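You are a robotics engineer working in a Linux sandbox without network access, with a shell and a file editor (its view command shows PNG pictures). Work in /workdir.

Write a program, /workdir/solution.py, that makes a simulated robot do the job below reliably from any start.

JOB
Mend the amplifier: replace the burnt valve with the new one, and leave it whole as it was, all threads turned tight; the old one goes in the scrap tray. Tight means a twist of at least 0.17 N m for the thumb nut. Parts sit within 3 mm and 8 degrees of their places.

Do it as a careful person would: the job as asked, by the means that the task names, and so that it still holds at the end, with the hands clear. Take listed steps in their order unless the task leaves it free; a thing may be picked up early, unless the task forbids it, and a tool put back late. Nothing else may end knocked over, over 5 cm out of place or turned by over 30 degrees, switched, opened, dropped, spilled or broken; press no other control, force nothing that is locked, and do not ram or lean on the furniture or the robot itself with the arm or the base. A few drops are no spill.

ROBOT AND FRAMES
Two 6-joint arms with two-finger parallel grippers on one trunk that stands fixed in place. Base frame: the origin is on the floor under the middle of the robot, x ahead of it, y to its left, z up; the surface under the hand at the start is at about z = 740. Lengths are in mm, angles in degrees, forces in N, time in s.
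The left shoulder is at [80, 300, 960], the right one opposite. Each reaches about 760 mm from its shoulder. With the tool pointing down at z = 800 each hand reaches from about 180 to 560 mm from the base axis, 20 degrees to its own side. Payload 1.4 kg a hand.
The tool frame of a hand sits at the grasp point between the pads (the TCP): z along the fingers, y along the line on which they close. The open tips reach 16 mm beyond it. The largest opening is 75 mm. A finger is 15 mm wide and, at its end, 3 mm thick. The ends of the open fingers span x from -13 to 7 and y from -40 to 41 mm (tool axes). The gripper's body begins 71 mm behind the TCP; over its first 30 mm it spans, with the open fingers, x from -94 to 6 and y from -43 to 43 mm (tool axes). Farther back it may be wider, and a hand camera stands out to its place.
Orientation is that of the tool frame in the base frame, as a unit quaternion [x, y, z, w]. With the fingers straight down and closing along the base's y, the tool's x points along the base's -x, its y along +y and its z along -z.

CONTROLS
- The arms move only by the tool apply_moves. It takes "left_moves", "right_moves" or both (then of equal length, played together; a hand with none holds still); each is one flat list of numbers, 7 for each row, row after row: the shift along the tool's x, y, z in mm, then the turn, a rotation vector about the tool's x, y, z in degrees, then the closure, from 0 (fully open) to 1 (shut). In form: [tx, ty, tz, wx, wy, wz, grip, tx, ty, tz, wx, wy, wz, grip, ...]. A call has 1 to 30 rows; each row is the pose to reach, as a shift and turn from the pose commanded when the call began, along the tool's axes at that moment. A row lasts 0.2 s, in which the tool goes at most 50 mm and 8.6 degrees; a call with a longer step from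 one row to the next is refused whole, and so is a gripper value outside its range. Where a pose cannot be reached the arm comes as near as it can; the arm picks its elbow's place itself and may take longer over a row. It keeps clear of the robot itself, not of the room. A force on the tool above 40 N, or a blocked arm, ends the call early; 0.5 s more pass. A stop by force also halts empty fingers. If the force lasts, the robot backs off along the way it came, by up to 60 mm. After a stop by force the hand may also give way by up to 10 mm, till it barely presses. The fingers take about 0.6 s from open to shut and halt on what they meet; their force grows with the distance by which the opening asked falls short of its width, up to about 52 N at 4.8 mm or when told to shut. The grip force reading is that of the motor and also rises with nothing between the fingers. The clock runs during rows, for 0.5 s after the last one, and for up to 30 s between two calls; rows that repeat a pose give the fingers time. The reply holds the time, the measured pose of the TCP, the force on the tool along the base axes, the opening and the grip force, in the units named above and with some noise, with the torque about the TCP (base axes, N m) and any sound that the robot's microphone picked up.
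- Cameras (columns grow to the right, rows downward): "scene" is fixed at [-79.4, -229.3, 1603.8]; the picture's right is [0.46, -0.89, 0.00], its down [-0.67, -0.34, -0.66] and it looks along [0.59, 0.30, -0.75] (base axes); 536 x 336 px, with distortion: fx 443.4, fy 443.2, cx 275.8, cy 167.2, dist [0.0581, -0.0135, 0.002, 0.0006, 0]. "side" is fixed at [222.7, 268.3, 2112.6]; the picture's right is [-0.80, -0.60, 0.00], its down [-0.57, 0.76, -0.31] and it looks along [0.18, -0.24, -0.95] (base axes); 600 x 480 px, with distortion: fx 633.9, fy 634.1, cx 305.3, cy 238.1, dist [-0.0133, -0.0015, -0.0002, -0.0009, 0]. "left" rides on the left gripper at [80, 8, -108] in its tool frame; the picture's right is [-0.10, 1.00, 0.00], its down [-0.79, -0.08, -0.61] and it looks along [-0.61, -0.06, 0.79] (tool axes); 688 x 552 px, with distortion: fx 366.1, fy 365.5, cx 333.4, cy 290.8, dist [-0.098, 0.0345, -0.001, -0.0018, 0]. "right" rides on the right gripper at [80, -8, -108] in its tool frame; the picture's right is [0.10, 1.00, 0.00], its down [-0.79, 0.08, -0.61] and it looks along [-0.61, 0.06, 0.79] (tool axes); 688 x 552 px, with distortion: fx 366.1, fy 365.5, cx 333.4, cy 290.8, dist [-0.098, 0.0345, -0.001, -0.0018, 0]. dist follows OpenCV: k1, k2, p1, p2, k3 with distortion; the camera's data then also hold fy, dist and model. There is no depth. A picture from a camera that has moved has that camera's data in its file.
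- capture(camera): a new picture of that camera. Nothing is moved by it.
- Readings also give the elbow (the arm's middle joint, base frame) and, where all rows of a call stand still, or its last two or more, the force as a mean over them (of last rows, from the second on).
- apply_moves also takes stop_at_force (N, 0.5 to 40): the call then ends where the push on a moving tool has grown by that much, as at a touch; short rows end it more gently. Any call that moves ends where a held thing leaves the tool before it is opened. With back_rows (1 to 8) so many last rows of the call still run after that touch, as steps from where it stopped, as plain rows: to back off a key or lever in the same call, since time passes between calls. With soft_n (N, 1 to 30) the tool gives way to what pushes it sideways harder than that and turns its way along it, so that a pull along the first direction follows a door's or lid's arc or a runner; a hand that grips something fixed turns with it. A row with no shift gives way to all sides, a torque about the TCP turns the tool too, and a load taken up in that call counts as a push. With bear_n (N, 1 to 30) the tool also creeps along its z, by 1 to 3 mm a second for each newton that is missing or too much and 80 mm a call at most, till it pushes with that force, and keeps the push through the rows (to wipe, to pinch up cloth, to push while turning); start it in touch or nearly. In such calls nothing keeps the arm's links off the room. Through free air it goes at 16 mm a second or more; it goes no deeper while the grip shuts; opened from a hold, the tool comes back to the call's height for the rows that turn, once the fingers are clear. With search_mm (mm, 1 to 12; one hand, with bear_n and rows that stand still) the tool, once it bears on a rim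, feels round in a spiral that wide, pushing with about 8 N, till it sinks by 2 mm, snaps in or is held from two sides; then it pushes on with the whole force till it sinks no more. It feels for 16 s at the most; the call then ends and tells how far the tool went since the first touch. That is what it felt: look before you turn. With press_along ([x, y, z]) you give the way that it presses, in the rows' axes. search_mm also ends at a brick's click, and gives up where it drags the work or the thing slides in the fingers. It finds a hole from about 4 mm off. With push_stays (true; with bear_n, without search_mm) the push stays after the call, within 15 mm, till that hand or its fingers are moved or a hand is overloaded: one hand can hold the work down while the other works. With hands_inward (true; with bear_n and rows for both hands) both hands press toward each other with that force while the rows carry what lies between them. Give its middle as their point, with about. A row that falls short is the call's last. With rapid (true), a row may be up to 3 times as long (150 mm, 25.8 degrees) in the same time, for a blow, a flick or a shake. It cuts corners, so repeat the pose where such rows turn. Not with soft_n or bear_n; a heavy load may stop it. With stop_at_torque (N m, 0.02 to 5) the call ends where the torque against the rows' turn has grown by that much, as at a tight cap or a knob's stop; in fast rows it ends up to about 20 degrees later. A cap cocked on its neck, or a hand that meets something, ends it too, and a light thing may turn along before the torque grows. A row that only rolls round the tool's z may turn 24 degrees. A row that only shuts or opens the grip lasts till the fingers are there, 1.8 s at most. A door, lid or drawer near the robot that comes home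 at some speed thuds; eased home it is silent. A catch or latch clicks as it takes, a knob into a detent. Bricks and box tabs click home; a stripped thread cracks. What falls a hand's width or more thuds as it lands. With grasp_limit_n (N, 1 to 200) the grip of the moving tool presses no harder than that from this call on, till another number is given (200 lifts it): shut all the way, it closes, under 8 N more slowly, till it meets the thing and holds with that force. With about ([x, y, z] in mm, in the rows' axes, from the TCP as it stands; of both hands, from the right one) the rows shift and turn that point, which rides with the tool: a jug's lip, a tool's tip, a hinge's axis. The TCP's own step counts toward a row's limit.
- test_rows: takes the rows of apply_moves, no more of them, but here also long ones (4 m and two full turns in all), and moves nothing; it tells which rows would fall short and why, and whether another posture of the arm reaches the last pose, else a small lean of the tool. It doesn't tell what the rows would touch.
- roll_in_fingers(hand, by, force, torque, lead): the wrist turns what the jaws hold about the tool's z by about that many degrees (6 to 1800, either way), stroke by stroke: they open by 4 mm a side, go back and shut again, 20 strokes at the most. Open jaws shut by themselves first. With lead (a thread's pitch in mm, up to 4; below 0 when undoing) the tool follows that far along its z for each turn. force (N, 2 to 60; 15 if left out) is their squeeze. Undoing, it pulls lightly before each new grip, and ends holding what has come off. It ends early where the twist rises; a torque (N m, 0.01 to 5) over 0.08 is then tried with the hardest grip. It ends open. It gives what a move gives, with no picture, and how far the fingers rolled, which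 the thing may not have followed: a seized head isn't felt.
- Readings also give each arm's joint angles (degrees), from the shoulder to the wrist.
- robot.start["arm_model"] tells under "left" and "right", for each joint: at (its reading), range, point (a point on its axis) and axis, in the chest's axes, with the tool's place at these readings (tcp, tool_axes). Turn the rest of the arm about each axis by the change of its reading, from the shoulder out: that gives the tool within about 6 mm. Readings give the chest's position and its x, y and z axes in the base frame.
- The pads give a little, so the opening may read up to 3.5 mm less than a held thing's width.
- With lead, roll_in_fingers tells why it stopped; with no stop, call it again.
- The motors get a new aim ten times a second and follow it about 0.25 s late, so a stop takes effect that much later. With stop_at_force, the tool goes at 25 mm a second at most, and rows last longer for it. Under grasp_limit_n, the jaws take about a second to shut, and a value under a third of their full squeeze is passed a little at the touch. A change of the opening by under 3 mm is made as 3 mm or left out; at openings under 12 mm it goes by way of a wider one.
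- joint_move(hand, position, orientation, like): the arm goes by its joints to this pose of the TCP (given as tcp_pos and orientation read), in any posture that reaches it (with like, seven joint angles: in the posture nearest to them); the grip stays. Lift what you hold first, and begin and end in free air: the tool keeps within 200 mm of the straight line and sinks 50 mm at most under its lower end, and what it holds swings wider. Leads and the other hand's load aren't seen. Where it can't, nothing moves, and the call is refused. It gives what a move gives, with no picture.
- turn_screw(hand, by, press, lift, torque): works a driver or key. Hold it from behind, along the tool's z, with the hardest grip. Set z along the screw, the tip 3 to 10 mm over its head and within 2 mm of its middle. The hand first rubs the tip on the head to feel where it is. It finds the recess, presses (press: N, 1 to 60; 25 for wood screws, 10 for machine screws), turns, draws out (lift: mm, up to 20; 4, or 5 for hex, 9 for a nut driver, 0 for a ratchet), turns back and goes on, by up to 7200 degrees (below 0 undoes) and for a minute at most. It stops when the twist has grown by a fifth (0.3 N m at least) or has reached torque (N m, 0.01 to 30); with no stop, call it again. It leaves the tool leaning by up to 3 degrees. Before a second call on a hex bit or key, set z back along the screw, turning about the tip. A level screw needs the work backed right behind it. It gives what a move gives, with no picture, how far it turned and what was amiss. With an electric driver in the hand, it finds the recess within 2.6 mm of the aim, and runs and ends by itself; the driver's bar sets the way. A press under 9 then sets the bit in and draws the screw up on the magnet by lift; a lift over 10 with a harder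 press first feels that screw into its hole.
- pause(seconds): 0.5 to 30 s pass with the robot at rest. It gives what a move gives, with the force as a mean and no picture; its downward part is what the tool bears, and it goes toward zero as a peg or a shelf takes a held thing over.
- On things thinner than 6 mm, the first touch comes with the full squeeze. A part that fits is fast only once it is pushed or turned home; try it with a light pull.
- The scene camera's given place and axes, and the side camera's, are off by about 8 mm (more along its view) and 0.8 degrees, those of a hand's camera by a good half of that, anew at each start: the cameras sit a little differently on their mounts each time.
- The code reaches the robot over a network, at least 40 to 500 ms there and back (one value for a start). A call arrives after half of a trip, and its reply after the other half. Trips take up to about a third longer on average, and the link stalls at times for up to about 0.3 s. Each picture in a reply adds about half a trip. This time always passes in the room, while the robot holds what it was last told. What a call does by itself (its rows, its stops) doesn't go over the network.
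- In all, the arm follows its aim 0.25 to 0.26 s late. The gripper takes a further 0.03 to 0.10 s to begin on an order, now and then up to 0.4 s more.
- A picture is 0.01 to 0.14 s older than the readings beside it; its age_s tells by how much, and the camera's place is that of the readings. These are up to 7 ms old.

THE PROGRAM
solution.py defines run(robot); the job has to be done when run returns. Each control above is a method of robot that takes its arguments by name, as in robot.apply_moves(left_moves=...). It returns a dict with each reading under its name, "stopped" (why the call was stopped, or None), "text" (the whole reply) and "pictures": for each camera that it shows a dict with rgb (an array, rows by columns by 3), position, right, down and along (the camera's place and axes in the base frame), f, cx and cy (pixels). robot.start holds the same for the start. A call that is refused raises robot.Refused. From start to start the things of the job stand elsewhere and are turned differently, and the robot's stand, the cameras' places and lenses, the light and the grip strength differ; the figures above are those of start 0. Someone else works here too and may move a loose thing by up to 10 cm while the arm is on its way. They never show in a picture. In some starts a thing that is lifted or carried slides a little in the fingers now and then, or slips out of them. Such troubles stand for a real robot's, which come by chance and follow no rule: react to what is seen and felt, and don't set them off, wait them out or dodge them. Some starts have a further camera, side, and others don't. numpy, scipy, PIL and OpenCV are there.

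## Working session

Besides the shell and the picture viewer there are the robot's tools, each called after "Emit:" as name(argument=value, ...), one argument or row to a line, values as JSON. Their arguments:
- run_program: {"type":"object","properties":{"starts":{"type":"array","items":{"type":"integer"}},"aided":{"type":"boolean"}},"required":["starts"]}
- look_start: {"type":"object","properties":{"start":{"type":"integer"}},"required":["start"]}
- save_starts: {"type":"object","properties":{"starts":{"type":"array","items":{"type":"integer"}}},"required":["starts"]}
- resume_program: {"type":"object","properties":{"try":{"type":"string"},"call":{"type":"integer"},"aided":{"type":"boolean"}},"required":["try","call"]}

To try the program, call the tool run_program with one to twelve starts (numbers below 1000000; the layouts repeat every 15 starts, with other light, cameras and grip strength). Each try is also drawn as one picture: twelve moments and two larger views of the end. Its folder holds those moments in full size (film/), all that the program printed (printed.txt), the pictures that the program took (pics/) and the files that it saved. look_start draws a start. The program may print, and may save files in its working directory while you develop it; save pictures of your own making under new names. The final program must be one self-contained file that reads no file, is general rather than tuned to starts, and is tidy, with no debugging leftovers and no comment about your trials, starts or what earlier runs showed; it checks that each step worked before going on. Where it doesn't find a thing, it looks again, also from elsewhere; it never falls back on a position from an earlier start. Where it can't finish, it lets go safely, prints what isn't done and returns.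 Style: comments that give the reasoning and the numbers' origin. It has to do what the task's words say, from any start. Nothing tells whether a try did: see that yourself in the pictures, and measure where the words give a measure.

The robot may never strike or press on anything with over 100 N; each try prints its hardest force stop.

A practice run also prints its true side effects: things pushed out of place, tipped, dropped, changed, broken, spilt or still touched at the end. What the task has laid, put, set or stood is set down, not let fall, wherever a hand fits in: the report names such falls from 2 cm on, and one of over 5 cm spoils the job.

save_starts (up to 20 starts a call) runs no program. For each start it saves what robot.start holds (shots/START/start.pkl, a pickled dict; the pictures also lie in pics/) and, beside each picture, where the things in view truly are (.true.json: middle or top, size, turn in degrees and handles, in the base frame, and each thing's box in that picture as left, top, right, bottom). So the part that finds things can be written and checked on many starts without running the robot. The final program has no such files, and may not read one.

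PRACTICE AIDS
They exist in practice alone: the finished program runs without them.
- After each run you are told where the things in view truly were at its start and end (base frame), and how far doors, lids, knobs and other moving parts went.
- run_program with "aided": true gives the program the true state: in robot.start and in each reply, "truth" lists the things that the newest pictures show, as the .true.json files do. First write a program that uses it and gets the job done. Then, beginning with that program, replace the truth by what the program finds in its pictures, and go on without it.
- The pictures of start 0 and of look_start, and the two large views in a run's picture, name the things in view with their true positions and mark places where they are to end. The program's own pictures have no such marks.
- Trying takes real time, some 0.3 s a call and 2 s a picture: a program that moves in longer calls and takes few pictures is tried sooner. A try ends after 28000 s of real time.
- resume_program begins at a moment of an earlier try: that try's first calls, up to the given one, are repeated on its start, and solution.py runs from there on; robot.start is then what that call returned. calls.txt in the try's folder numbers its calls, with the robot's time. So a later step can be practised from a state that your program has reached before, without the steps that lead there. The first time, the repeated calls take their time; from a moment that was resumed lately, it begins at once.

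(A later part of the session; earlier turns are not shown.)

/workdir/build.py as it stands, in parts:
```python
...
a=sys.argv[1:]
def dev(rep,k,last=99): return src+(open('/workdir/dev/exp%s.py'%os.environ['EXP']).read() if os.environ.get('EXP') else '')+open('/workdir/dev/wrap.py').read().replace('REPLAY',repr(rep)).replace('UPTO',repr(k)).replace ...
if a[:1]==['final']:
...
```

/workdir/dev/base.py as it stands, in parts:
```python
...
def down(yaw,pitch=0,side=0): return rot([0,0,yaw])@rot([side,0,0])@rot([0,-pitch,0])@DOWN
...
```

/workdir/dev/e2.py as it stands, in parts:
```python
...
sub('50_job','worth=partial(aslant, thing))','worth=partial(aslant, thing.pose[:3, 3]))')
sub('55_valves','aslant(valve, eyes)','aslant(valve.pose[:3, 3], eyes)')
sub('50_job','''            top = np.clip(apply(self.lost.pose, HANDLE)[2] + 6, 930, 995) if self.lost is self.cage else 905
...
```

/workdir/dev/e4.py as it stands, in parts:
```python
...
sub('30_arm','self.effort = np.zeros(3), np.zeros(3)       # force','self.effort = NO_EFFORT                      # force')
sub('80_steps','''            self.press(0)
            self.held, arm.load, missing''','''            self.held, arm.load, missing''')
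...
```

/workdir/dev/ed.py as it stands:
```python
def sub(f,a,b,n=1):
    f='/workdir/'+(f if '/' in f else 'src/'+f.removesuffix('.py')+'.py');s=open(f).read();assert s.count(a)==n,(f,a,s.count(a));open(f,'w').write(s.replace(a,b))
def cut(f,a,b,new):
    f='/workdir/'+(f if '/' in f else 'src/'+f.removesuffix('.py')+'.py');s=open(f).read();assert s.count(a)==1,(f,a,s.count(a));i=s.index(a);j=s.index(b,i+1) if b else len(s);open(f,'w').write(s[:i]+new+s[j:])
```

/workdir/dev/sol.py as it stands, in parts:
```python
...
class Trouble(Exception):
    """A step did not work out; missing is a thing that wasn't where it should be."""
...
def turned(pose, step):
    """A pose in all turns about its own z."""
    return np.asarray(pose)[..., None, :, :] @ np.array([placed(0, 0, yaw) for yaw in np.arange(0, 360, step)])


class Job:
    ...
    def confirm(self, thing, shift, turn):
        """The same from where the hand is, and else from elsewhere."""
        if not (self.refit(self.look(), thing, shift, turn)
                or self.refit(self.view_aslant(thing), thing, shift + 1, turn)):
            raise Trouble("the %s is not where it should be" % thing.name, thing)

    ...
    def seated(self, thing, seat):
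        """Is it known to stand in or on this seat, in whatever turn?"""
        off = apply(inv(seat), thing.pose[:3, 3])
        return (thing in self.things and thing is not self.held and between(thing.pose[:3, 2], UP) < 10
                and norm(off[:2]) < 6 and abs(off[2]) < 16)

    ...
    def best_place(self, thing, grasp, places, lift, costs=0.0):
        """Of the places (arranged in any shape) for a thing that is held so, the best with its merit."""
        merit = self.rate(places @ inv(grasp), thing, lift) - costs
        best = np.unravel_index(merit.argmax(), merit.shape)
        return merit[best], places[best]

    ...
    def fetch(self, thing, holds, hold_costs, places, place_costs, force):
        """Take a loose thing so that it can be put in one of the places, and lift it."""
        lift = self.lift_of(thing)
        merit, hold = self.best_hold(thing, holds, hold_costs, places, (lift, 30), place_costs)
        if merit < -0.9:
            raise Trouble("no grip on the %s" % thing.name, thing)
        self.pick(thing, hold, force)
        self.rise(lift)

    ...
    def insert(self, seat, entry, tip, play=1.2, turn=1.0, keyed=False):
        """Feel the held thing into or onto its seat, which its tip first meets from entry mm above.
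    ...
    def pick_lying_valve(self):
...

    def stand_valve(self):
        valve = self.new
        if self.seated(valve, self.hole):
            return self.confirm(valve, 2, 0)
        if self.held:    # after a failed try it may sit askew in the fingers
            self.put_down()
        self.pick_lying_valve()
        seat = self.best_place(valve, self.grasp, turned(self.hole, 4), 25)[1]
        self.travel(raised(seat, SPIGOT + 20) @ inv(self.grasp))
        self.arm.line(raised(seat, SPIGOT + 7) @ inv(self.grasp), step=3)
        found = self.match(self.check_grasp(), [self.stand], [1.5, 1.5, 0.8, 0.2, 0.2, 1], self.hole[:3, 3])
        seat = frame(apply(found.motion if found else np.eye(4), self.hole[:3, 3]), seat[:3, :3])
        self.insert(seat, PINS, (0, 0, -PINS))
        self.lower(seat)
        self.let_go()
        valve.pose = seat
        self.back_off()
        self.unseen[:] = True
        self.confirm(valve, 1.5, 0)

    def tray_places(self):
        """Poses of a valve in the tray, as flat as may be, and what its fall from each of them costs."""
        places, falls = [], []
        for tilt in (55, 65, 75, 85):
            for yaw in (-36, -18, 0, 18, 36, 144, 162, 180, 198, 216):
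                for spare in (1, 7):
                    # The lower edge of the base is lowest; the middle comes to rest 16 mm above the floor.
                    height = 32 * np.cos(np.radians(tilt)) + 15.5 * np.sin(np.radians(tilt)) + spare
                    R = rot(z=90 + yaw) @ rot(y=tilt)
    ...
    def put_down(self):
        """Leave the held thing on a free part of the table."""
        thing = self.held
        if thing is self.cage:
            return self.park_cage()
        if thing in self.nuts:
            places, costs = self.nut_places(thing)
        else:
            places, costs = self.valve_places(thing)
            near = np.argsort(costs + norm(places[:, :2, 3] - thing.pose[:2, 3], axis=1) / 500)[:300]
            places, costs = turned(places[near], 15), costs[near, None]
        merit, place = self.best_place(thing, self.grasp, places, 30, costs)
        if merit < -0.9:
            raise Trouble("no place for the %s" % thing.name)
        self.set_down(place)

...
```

Emit:
run_program(
  starts=[105,106,107,108,109,110],
)

```text
start 105: the program ran to its end; ended at 1672 s after 638 calls; force stops 0; side effects: none; picture: runs/054_start105/film.png
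truly, at the start (base frame, mm): valve cage middle [425.0, -170.0, 860.0], turned -135.0 degrees; preamp valve middle [467.0, -128.0, 821.0], turned -135.0 degrees; new valve middle [414.0, -79.0, 755.0], turned 144.0 degrees; rectifier valve middle [383.0, -213.0, 826.0], turned -135.0 degrees; thumb nut middle [496.0, -99.0, 897.0], turned -135.0 degrees; thumb nut middle [354.0, -242.0, 897.0], turned -135.0 degrees; burnt valve middle [425.0, -170.0, 831.0], turned -135.0 degrees; amp scrap top [660.0, -9.0, 744.0], turned 168.0 degrees; amplifier chassis middle [448.0, -193.0, 822.0], turned -135.0 degrees; amplifier tone knob middle [352.0, -180.0, 775.0], turned to -135.0 degrees (shut -135.0, open 135.0); red bar magnet middle [319.0, -401.0, 752.0], turned -135.0 degrees; brass base plate middle [270.0, -352.0, 760.0], turned -135.0 degrees; amplifier volume knob middle [386.0, -146.0, 775.0], turned to -135.0 degrees (shut -135.0, open 135.0); blue bar magnet middle [349.0, -431.0, 752.0], turned -135.0 degrees; bass pickup cover middle [395.0, -482.0, 750.0], turned -135.0 degrees; cream bobbin middle [163.0, -441.0, 746.0], turned -135.0 degrees
truly, at the end (base frame, mm): valve cage middle [424.0, -171.0, 860.0], turned -135.0 degrees; preamp valve middle [467.0, -128.0, 821.0], turned -135.0 degrees; new valve middle [425.0, -170.0, 831.0], turned -133.0 degrees; rectifier valve middle [383.0, -213.0, 826.0], turned -135.0 degrees; thumb nut middle [496.0, -99.0, 897.0], turned 172.0 degrees; thumb nut middle [354.0, -242.0, 897.0], turned -96.0 degrees; burnt valve middle [668.0, -3.0, 759.0], turned 157.0 degrees; amp scrap top [660.0, -9.0, 744.0], turned 168.0 degrees; brass base plate middle [270.0, -352.0, 760.0], turned -135.0 degrees; amplifier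 tone knob middle [352.0, -180.0, 775.0], turned to -135.0 degrees (shut -135.0, open 135.0); red bar magnet middle [319.0, -401.0, 752.0], turned -135.0 degrees; amplifier chassis middle [448.0, -193.0, 822.0], turned -135.0 degrees; amplifier volume knob middle [386.0, -146.0, 775.0], turned to -135.0 degrees (shut -135.0, open 135.0); blue bar magnet middle [349.0, -431.0, 752.0], turned -135.0 degrees; bass pickup cover middle [395.0, -482.0, 750.0], turned -135.0 degrees; cream bobbin middle [163.0, -441.0, 746.0], turned -135.0 degrees
truly, parts that move: amplifier tone knob turns from -135 (shut) to 135 (open) degrees: -135 at the start, -135 to -135 on the way, -135 at the end; amplifier volume knob turns from -135 (shut) to 135 (open) degrees: -135 at the start, -135 to -135 on the way, -135 at the end
a nut is tight at 0.33 N m
a nut is tight at 0.36 N m
The amplifier is mended.

start 106: the program ran to its end; ended at 1649 s after 668 calls; force stops 0; side effects: none; picture: runs/054_start106/film.png
truly, at the start (base frame, mm): valve cage middle [425.0, -170.0, 860.0], turned -135.0 degrees; preamp valve middle [467.0, -128.0, 821.0], turned -135.0 degrees; new valve middle [393.0, -86.0, 755.0], turned 156.0 degrees; rectifier valve middle [383.0, -213.0, 826.0], turned -135.0 degrees; thumb nut middle [496.0, -99.0, 897.0], turned -135.0 degrees; thumb nut middle [354.0, -242.0, 897.0], turned -135.0 degrees; burnt valve middle [425.0, -170.0, 831.0], turned -135.0 degrees; amp scrap top [657.0, -69.0, 744.0], turned -112.0 degrees; amplifier chassis middle [448.0, -193.0, 822.0], turned -135.0 degrees; amplifier tone knob middle [352.0, -180.0, 775.0], turned to -135.0 degrees (shut -135.0, open 135.0); red bar magnet middle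 [319.0, -401.0, 752.0], turned -135.0 degrees; blue bar magnet middle [349.0, -431.0, 752.0], turned -135.0 degrees; brass base plate middle [270.0, -352.0, 760.0], turned -135.0 degrees; amplifier volume knob middle [386.0, -146.0, 775.0], turned to -135.0 degrees (shut -135.0, open 135.0); bass pickup cover middle [395.0, -482.0, 750.0], turned -135.0 degrees; cream bobbin middle [163.0, -441.0, 746.0], turned -135.0 degrees
truly, at the end (base frame, mm): valve cage middle [424.0, -171.0, 860.0], turned -135.0 degrees; preamp valve middle [467.0, -128.0, 821.0], turned -135.0 degrees; new valve middle [425.0, -170.0, 831.0], turned -136.0 degrees; rectifier valve middle [383.0, -213.0, 826.0], turned -135.0 degrees; thumb nut middle [496.0, -99.0, 897.0], turned -151.0 degrees; thumb nut middle [354.0, -242.0, 897.0], turned -99.0 degrees; burnt valve middle [672.0, -60.0, 759.0], turned 48.0 degrees; amp scrap top [658.0, -69.0, 744.0], turned -112.0 degrees; brass base plate middle [270.0, -352.0, 760.0], turned -135.0 degrees; amplifier tone knob middle [352.0, -180.0, 775.0], turned to -135.0 degrees (shut -135.0, open 135.0); red bar magnet middle [319.0, -401.0, 752.0], turned -135.0 degrees; blue bar magnet middle [349.0, -431.0, 752.0], turned -135.0 degrees; amplifier volume knob middle [386.0, -146.0, 775.0], turned to -135.0 degrees (shut -135.0, open 135.0); amplifier chassis middle [448.0, -193.0, 822.0], turned -135.0 degrees; bass pickup cover middle [395.0, -482.0, 750.0], turned -135.0 degrees; cream bobbin middle [163.0, -441.0, 746.0], turned -135.0 degrees
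truly, parts that move: amplifier tone knob turns from -135 (shut) to 135 (open) degrees: -135 at the start, -135 to -135 on the way, -135 at the end; amplifier volume knob turns from -135 (shut) to 135 (open) degrees: -135 at the start, -135 to -135 on the way, -135 at the end
a nut is tight at 0.47 N m
a nut is tight at 0.30 N m
The amplifier is mended.

start 107: the program ran to its end; ended at 1626 s after 645 calls; force stops 0; side effects: none; picture: runs/054_start107/film.png
truly, at the start (base frame, mm): valve cage middle [460.0, -206.0, 860.0], turned -135.0 degrees; preamp valve middle [503.0, -163.0, 821.0], turned -135.0 degrees; new valve middle [447.0, -79.0, 755.0], turned 66.0 degrees; rectifier valve middle [418.0, -248.0, 826.0], turned -135.0 degrees; thumb nut middle [532.0, -134.0, 897.0], turned -135.0 degrees; thumb nut middle [389.0, -277.0, 897.0], turned -135.0 degrees; burnt valve middle [460.0, -206.0, 831.0], turned -135.0 degrees; amp scrap top [526.0, 56.0, 744.0], turned 101.0 degrees; brass base plate middle [305.0, -387.0, 760.0], turned -135.0 degrees; amplifier tone knob middle [387.0, -215.0, 775.0], turned to -135.0 degrees (shut -135.0, open 135.0); red bar magnet middle [354.0, -436.0, 752.0], turned -135.0 degrees; amplifier volume knob middle [421.0, -181.0, 775.0], turned to -135.0 degrees (shut -135.0, open 135.0); amplifier chassis middle [483.0, -228.0, 822.0], turned -135.0 degrees; blue bar magnet middle [384.0, -466.0, 752.0], turned -135.0 degrees; cream bobbin middle [199.0, -476.0, 746.0], turned -135.0 degrees; bass pickup cover middle [430.0, -518.0, 750.0], turned -135.0 degrees
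truly, at the end (base frame, mm): valve cage middle [460.0, -205.0, 860.0], turned -135.0 degrees; preamp valve middle [503.0, -163.0, 821.0], turned -135.0 degrees; new valve middle [460.0, -206.0, 831.0], turned -135.0 degrees; rectifier valve middle [418.0, -248.0, 826.0], turned -135.0 degrees; thumb nut middle [532.0, -134.0, 897.0], turned 160.0 degrees; thumb nut middle [389.0, -277.0, 897.0], turned 106.0 degrees; burnt valve middle [531.0, 62.0, 759.0], turned 104.0 degrees; amp scrap top [526.0, 56.0, 744.0], turned 101.0 degrees; amplifier tone knob middle [387.0, -215.0, 775.0], turned to -135.0 degrees (shut -135.0, open 135.0); brass base plate middle [305.0, -387.0, 760.0], turned -135.0 degrees; amplifier volume knob middle [421.0, -181.0, 775.0], turned to -135.0 degrees (shut -135.0, open 135.0); red bar magnet middle [354.0, -436.0, 752.0], turned -135.0 degrees; amplifier chassis middle [483.0, -228.0, 822.0], turned -135.0 degrees; blue bar magnet middle [384.0, -466.0, 752.0], turned -135.0 degrees; cream bobbin middle [199.0, -476.0, 746.0], turned -135.0 degrees; bass pickup cover middle [430.0, -518.0, 750.0], turned -135.0 degrees
truly, parts that move: amplifier tone knob turns from -135 (shut) to 135 (open) degrees: -135 at the start, -135 to -135 on the way, -135 at the end; amplifier volume knob turns from -135 (shut) to 135 (open) degrees: -135 at the start, -135 to -135 on the way, -135 at the end
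a nut is tight at 0.32 N m
a nut is tight at 0.34 N m
The amplifier is mended.

start 108: the program ran to its end; ended at 1070 s after 426 calls; force stops 0; side effects: amp v2 is still touched; picture: runs/054_start108/film.png
truly, at the start (base frame, mm): valve cage middle [471.0, 130.0, 860.0], turned -90.0 degrees; preamp valve middle [471.0, 190.0, 821.0], turned -90.0 degrees; new valve middle [363.0, 336.0, 755.0], turned -65.0 degrees; rectifier valve middle [471.0, 70.0, 826.0], turned -90.0 degrees; thumb nut middle [471.0, 231.0, 897.0], turned -90.0 degrees; thumb nut middle [471.0, 29.0, 897.0], turned -90.0 degrees; burnt valve middle [471.0, 130.0, 831.0], turned -90.0 degrees; amp scrap top [587.0, 348.0, 744.0], turned -104.0 degrees; cream bobbin middle [477.0, -246.0, 746.0], turned -90.0 degrees; black bobbin middle [477.0, -364.0, 746.0], turned -90.0 degrees; amplifier volume knob middle [426.0, 120.0, 775.0], turned to -135.0 degrees (shut -135.0, open 135.0); amplifier chassis middle [503.0, 130.0, 822.0], turned -90.0 degrees; scrap tray middle [587.0, 348.0, 753.0], turned -104.0 degrees; brass base plate middle [490.0, -108.0, 760.0], turned -90.0 degrees; amplifier tone knob middle [426.0, 72.0, 775.0], turned to -135.0 degrees (shut -135.0, open 135.0); red bar magnet middle [559.0, -108.0, 752.0], turned -90.0 degrees
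truly, at the end (base frame, mm): valve cage middle [298.0, 181.0, 804.0], turned -75.0 degrees; preamp valve middle [471.0, 190.0, 821.0], turned -90.0 degrees; new valve middle [467.0, 138.0, 976.0], turned -89.0 degrees; rectifier valve middle [471.0, 70.0, 826.0], turned -90.0 degrees; thumb nut middle [359.0, 12.0, 747.0], turned -74.0 degrees; thumb nut middle [419.0, -77.0, 747.0], turned -100.0 degrees; burnt valve middle [601.0, 340.0, 759.0], turned -94.0 degrees; amp scrap top [587.0, 348.0, 744.0], turned -104.0 degrees; amplifier chassis middle [503.0, 130.0, 822.0], turned -90.0 degrees; amplifier volume knob middle [426.0, 120.0, 775.0], turned to -135.0 degrees (shut -135.0, open 135.0); amplifier tone knob middle [426.0, 72.0, 775.0], turned to -135.0 degrees (shut -135.0, open 135.0); cream bobbin middle [477.0, -246.0, 746.0], turned -90.0 degrees; black bobbin middle [477.0, -364.0, 746.0], turned -90.0 degrees; brass base plate middle [490.0, -108.0, 760.0], turned -90.0 degrees; red bar magnet middle [559.0, -108.0, 752.0], turned -90.0 degrees; scrap tray middle [587.0, 348.0, 753.0], turned -104.0 degrees
truly, parts that move: amplifier volume knob turns from -135 (shut) to 135 (open) degrees: -135 at the start, -135 to -135 on the way, -135 at the end; amplifier tone knob turns from -135 (shut) to 135 (open) degrees: -135 at the start, -135 to -135 on the way, -135 at the end
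fitting the new valve: the new valve doesn't go in
fitting the new valve: no place for the new valve
fitting the new valve: no place for the new valve
fitting the new valve: no place for the new valve
fitting the new valve: no place for the new valve
fitting the new valve: no place for the new valve
clearing the hand: no place for the new valve
clearing the hand: no place for the new valve
clearing the hand: no place for the new valve
clearing the hand: no place for the new valve
clearing the hand: no place for the new valve
clearing the hand: no place for the new valve
NOT DONE: the new valve is not fitted; the cage is not on; a nut is not on tight; the hand is not clear

start 109: the program ran to its end; ended at 1566 s after 679 calls; force stops 0; side effects: none; picture: runs/054_start109/film.png
truly, at the start (base frame, mm): valve cage middle [471.0, 230.0, 860.0], turned -90.0 degrees; preamp valve middle [471.0, 290.0, 821.0], turned -90.0 degrees; new valve middle [394.0, 358.0, 755.0], turned 175.0 degrees; rectifier valve middle [471.0, 170.0, 826.0], turned -90.0 degrees; thumb nut middle [471.0, 331.0, 897.0], turned -90.0 degrees; thumb nut middle [471.0, 129.0, 897.0], turned -90.0 degrees; burnt valve middle [471.0, 230.0, 831.0], turned -90.0 degrees; amp scrap top [545.0, 430.0, 744.0], turned -93.0 degrees; black bobbin middle [477.0, -264.0, 746.0], turned -90.0 degrees; cream bobbin middle [477.0, -146.0, 746.0], turned -90.0 degrees; brass base plate middle [490.0, -8.0, 760.0], turned -90.0 degrees; red bar magnet middle [559.0, -8.0, 752.0], turned -90.0 degrees; blue bar magnet middle [601.0, -8.0, 752.0], turned -90.0 degrees; bass pickup cover middle [670.0, -12.0, 750.0], turned -90.0 degrees; scrap tray middle [545.0, 430.0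, 753.0], turned -93.0 degrees; amplifier volume knob middle [426.0, 220.0, 775.0], turned to -135.0 degrees (shut -135.0, open 135.0)
truly, at the end (base frame, mm): valve cage middle [470.0, 230.0, 860.0], turned -90.0 degrees; preamp valve middle [471.0, 290.0, 821.0], turned -90.0 degrees; new valve middle [471.0, 230.0, 831.0], turned -87.0 degrees; rectifier valve middle [471.0, 170.0, 826.0], turned -90.0 degrees; thumb nut middle [471.0, 331.0, 897.0], turned -178.0 degrees; thumb nut middle [471.0, 129.0, 897.0], turned -130.0 degrees; burnt valve middle [548.0, 407.0, 759.0], turned 88.0 degrees; amp scrap top [545.0, 430.0, 744.0], turned -93.0 degrees; amplifier volume knob middle [426.0, 220.0, 775.0], turned to -135.0 degrees (shut -135.0, open 135.0); black bobbin middle [477.0, -264.0, 746.0], turned -90.0 degrees; amplifier tone knob middle [426.0, 172.0, 775.0], turned to -135.0 degrees (shut -135.0, open 135.0); amplifier chassis middle [503.0, 230.0, 822.0], turned -90.0 degrees; cream bobbin middle [477.0, -146.0, 746.0], turned -90.0 degrees; scrap tray middle [545.0, 430.0, 753.0], turned -93.0 degrees; brass base plate middle [490.0, -8.0, 760.0], turned -90.0 degrees; red bar magnet middle [559.0, -8.0, 752.0], turned -90.0 degrees
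truly, parts that move: amplifier volume knob turns from -135 (shut) to 135 (open) degrees: -135 at the start, -135 to -135 on the way, -135 at the end; amplifier tone knob turns from -135 (shut) to 135 (open) degrees: -135 at the start, -135 to -135 on the way, -135 at the end
taking off a nut: the arm stopped: stopped in row 10 (left hand): the held thing left the tool; the commanded pose is now the measured one
putting back the cage: the cage doesn't come down
a nut is tight at 0.42 N m
a nut is tight at 0.31 N m
The amplifier is mended.

start 110: the program ran to its end; ended at 1787 s after 630 calls; force stops 0; side effects: none; picture: runs/054_start110/film.png
truly, at the start (base frame, mm): valve cage middle [471.0, 130.0, 860.0], turned -90.0 degrees; preamp valve middle [471.0, 190.0, 821.0], turned -90.0 degrees; new valve middle [397.0, 322.0, 755.0], turned 149.0 degrees; rectifier valve middle [471.0, 70.0, 826.0], turned -90.0 degrees; thumb nut middle [471.0, 231.0, 897.0], turned -90.0 degrees; thumb nut middle [471.0, 29.0, 897.0], turned -90.0 degrees; burnt valve middle [471.0, 130.0, 831.0], turned -90.0 degrees; amp scrap top [608.0, 340.0, 744.0], turned -99.0 degrees; cream bobbin middle [477.0, -246.0, 746.0], turned -90.0 degrees; black bobbin middle [477.0, -364.0, 746.0], turned -90.0 degrees; amplifier volume knob middle [426.0, 120.0, 775.0], turned to -135.0 degrees (shut -135.0, open 135.0); amplifier chassis middle [503.0, 130.0, 822.0], turned -90.0 degrees; brass base plate middle [490.0, -108.0, 760.0], turned -90.0 degrees; scrap tray middle [608.0, 340.0, 753.0], turned -99.0 degrees; amplifier tone knob middle [426.0, 72.0, 775.0], turned to -135.0 degrees (shut -135.0, open 135.0); red bar magnet middle [559.0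, -108.0, 752.0], turned -90.0 degrees
truly, at the end (base frame, mm): valve cage middle [470.0, 131.0, 860.0], turned -90.0 degrees; preamp valve middle [471.0, 190.0, 821.0], turned -90.0 degrees; new valve middle [471.0, 130.0, 831.0], turned -90.0 degrees; rectifier valve middle [471.0, 70.0, 826.0], turned -90.0 degrees; thumb nut middle [471.0, 231.0, 897.0], turned -53.0 degrees; thumb nut middle [471.0, 29.0, 897.0], turned -68.0 degrees; burnt valve middle [627.0, 359.0, 759.0], turned -97.0 degrees; amp scrap top [608.0, 340.0, 744.0], turned -99.0 degrees; cream bobbin middle [477.0, -246.0, 746.0], turned -90.0 degrees; black bobbin middle [477.0, -364.0, 746.0], turned -90.0 degrees; brass base plate middle [490.0, -108.0, 760.0], turned -90.0 degrees; amplifier chassis middle [503.0, 130.0, 822.0], turned -90.0 degrees; amplifier tone knob middle [426.0, 72.0, 775.0], turned to -135.0 degrees (shut -135.0, open 135.0); red bar magnet middle [559.0, -108.0, 752.0], turned -90.0 degrees; blue bar magnet middle [601.0, -108.0, 752.0], turned -90.0 degrees; scrap tray middle [608.0, 340.0, 753.0], turned -99.0 degrees
truly, parts that move: amplifier volume knob turns from -135 (shut) to 135 (open) degrees: -135 at the start, -135 to -135 on the way, -135 at the end; amplifier tone knob turns from -135 (shut) to 135 (open) degrees: -135 at the start, -135 to -135 on the way, -135 at the end
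a nut is tight at 0.41 N m
a nut is tight at 0.30 N m
The amplifier is mended.
```

```bash
cd /workdir; ls runs/054_start108 runs/054_start108/pics | head -120 | tr '\n' ' '; echo; tail -110 runs/054_start108/calls.txt | cut -c1-200
```

```text
runs/054_start108: calls.txt film film.png pics printed.txt solution.py  runs/054_start108/pics: 000_left.json 000_left.png 000_right.json 000_right.png 000_scene.json 000_scene.png 000_side.json 000_side.png 003_scene.json 003_scene.png 004_side.json 004_side.png 009_left.json 009_left.png 012_left.json 012_left.png 015_left.json 015_left.png 019_left.json 019_left.png 021_left.json 021_left.png 024_left.json 024_left.png 027_left.json 027_left.png 032_left.json 032_left.png 036_left.json 036_left.png 040_left.json 040_left.png 044_left.json 044_left.png 047_left.json 047_left.png 049_left.json 049_left.png 053_left.json 053_left.png 059_left.json 059_left.png 064_left.json 064_left.png 079_left.json 079_left.png 083_left.json 083_left.png 088_left.json 088_left.png 193_left.json 193_left.png 197_left.json 197_left.png 208_left.json 208_left.png 211_left.json 211_left.png 214_left.json 214_left.png 216_left.json 216_left.png 218_left.json 218_left.png 222_left.json 222_left.png 288_left.json 288_left.png 292_left.json 292_left.png 300_left.json 300_left.png 302_left.json 302_left.png 305_left.json 305_left.png 307_left.json 307_left.png 309_left.json 309_left.png 312_left.json 312_left.png 322_left.json 322_left.png 330_left.json 330_left.png 333_left.json 333_left.png 337_left.json 337_left.png 345_left.json 345_left.png 348_left.json 348_left.png 358_left.json 358_left.png 359_left.json 359_left.png 361_left.json 361_left.png 366_left.json 366_left.png 371_left.json 371_left.png 375_left.json 375_left.png 
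317 871.0 s capture
318 873.4 s apply_moves
319 875.2 s apply_moves
320 876.3 s apply_moves
321 879.1 s apply_moves
322 879.3 s capture
323 885.0 s apply_moves
324 887.3 s apply_moves
325 889.3 s apply_moves
326 889.5 s capture
327 891.6 s apply_moves
328 893.8 s apply_moves
329 895.5 s apply_moves
330 897.1 s apply_moves
331 898.6 s apply_moves
332 900.2 s apply_moves
333 902.1 s apply_moves
334 904.0 s apply_moves
335 905.7 s apply_moves
336 907.2 s apply_moves
337 908.8 s apply_moves
338 910.3 s apply_moves
339 911.9 s apply_moves
340 913.5 s apply_moves
341 915.4 s apply_moves
342 917.2 s apply_moves
343 918.7 s apply_moves
344 920.2 s apply_moves
345 921.8 s apply_moves
346 923.9 s apply_moves
347 925.7 s apply_moves
348 927.2 s apply_moves
349 928.5 s apply_moves
350 930.0 s apply_moves
351 931.6 s apply_moves
352 933.1 s apply_moves
353 934.7 s apply_moves
354 936.8 s apply_moves
355 938.6 s apply_moves
356 940.1 s apply_moves
357 941.5 s apply_moves
358 943.0 s apply_moves
359 944.6 s apply_moves
360 946.7 s apply_moves
361 948.5 s apply_moves
362 950.0 s apply_moves
363 951.7 s apply_moves
364 953.2 s apply_moves
365 954.8 s apply_moves
366 956.3 s apply_moves
367 957.9 s apply_moves
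368 959.8 s apply_moves
369 961.6 s apply_moves
370 963.1 s apply_moves
371 964.6 s apply_moves
372 966.2 s apply_moves
373 968.3 s apply_moves
374 970.1 s apply_moves
375 971.6 s apply_moves
376 973.4 s apply_moves
377 974.9 s apply_moves
378 977.0 s apply_moves
379 978.8 s apply_moves
380 980.3 s apply_moves
381 981.9 s apply_moves
382 983.5 s apply_moves
383 985.0 s apply_moves
384 986.5 s apply_moves
385 988.6 s apply_moves
386 990.4 s apply_moves
387 991.9 s apply_moves
388 993.6 s apply_moves
389 995.2 s apply_moves
390 997.3 s apply_moves
391 999.0 s apply_moves
392 1000.5 s apply_moves
393 1001.9 s apply_moves
394 1003.5 s apply_moves
395 1005.0 s apply_moves
396 1007.0 s apply_moves
397 1008.7 s apply_moves
398 1010.3 s apply_moves
399 1011.6 s apply_moves
400 1013.5 s apply_moves
401 1015.3 s apply_moves
402 1016.8 s apply_moves
403 1018.5 s apply_moves
404 1020.0 s apply_moves
405 1021.6 s apply_moves
406 1023.5 s apply_moves
407 1025.2 s apply_moves
408 1026.8 s apply_moves
409 1029.0 s pause
410 1031.3 s apply_moves
411 1033.8 s pause
412 1036.2 s apply_moves
413 1038.7 s pause
414 1041.0 s apply_moves
415 1043.5 s pause
416 1045.8 s apply_moves
417 1048.3 s pause
418 1050.7 s apply_moves
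419 1053.1 s pause
420 1055.5 s apply_moves
421 1058.0 s pause
422 1060.3 s apply_moves
423 1062.8 s pause
424 1065.3 s pause
425 1067.8 s pause
426 1070.2 s pause
```

View /workdir/runs/054_start108/film.png

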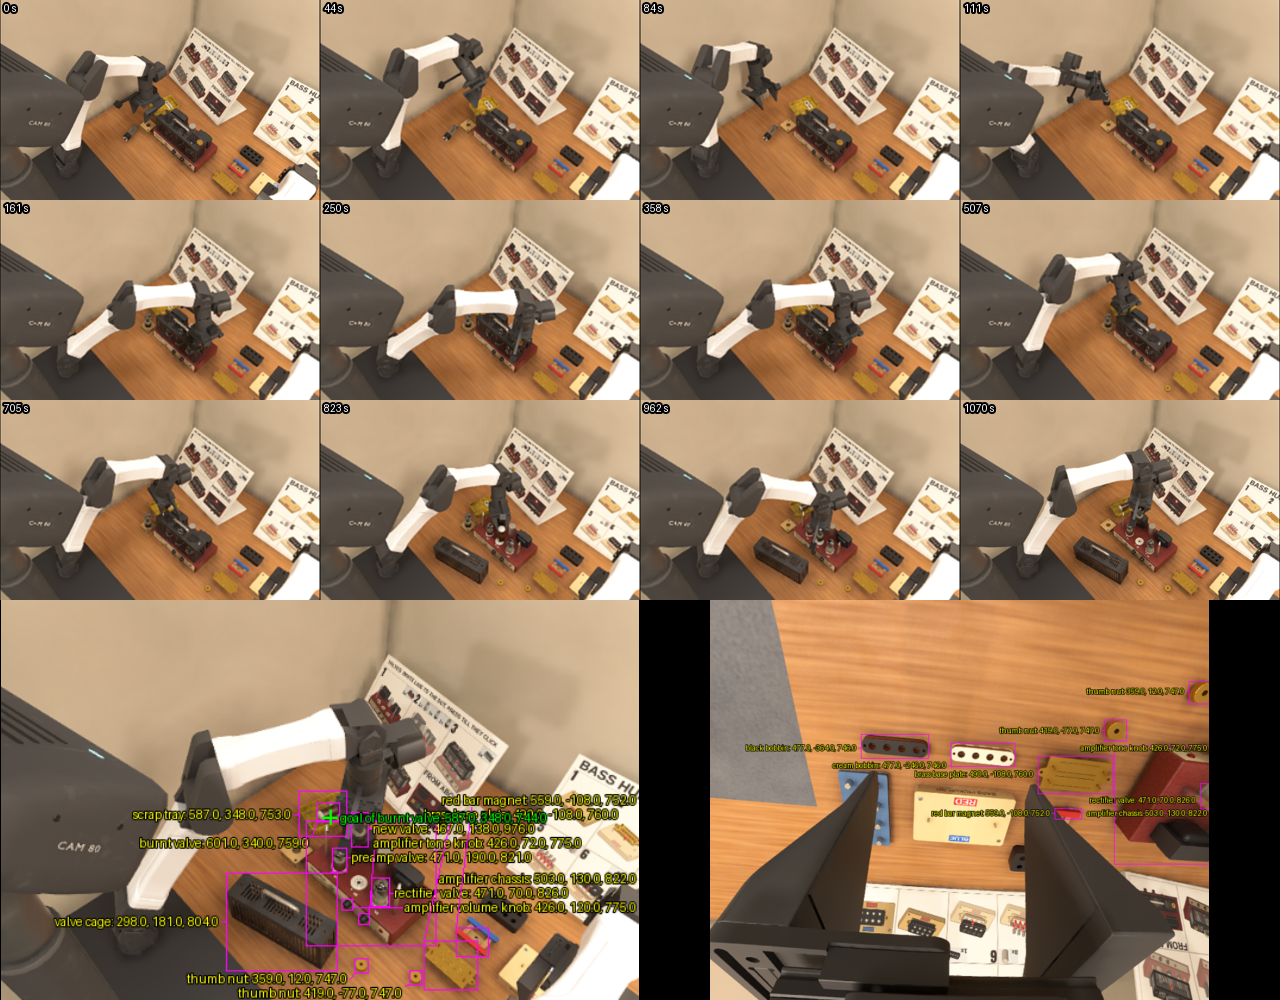

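```bash
cd /workdir; ls runs/054_start108/pics | tail -6; python3 - <<'E'
import cv2,glob,numpy as np
f=sorted(glob.glob('runs/054_start108/pics/*_left.png'))[-2:]
im=[cv2.LUT(cv2.imread(x),(255*(np.arange(256)/255)**.7).astype(np.uint8)) for x in f]
cv2.imwrite('v/a.png',np.hstack(im))
E
python3 build.py - 0 9
```

```text
366_left.json
366_left.png
371_left.json
371_left.png
375_left.json
375_left.png
```

View /workdir/v/a.png

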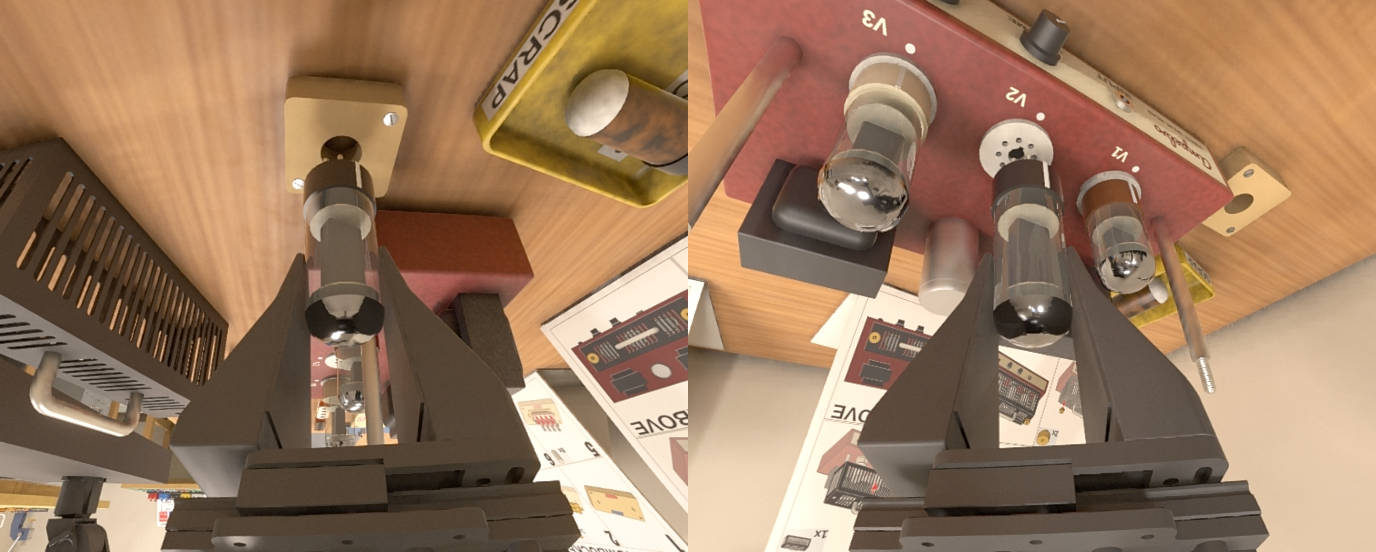

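```bash
cd /workdir; python3 - <<'E'
import sys
sys.path.insert(0,'/workdir/dev')
from ed import *
cut('55_valves','''    def stand_valve(self):''','''        seat = self.best_place(valve, self.grasp, turned(self.hole, 4), 25)[1]''','''    def put_in_block(self):
        valve = self.new
''')
sub('55_valves','''        self.unseen[:] = True
        self.confirm(valve, 1.5, 0)
''','''        self.unseen[:] = True
        self.confirm(valve, 1.5, 0)

    def stand_valve(self):
        if self.held:    # after a failed try it may sit askew in the fingers
            self.put_down()
        if self.seated(self.new, self.hole):
            return self.confirm(self.new, 2, 0)
        self.pick_lying_valve()
        self.put_in_block()
''')
sub('80_steps','''        """Leave the held thing on a free part of the table."""''','''        """Leave the held thing on a free part of the table.  A valve that is held from above can't be laid down."""''')
sub('80_steps','''        if merit < -0.9:
            raise Trouble("no place for the %s" % thing.name)
''','''        if merit < 0 and thing is self.new and self.best_place(thing, self.grasp, turned(self.hole, 4), 25)[0] > merit:
            return self.put_in_block()
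        if merit < -0.9:
            raise Trouble("no place for the %s" % thing.name)
''')
E
python3 build.py; python3 dev/lint.py
```

```text
undefined KEEP in __init__
unused globals set()
attr? __dict__ 944
attr? append 1666
unused attrs set()
long lines []
```

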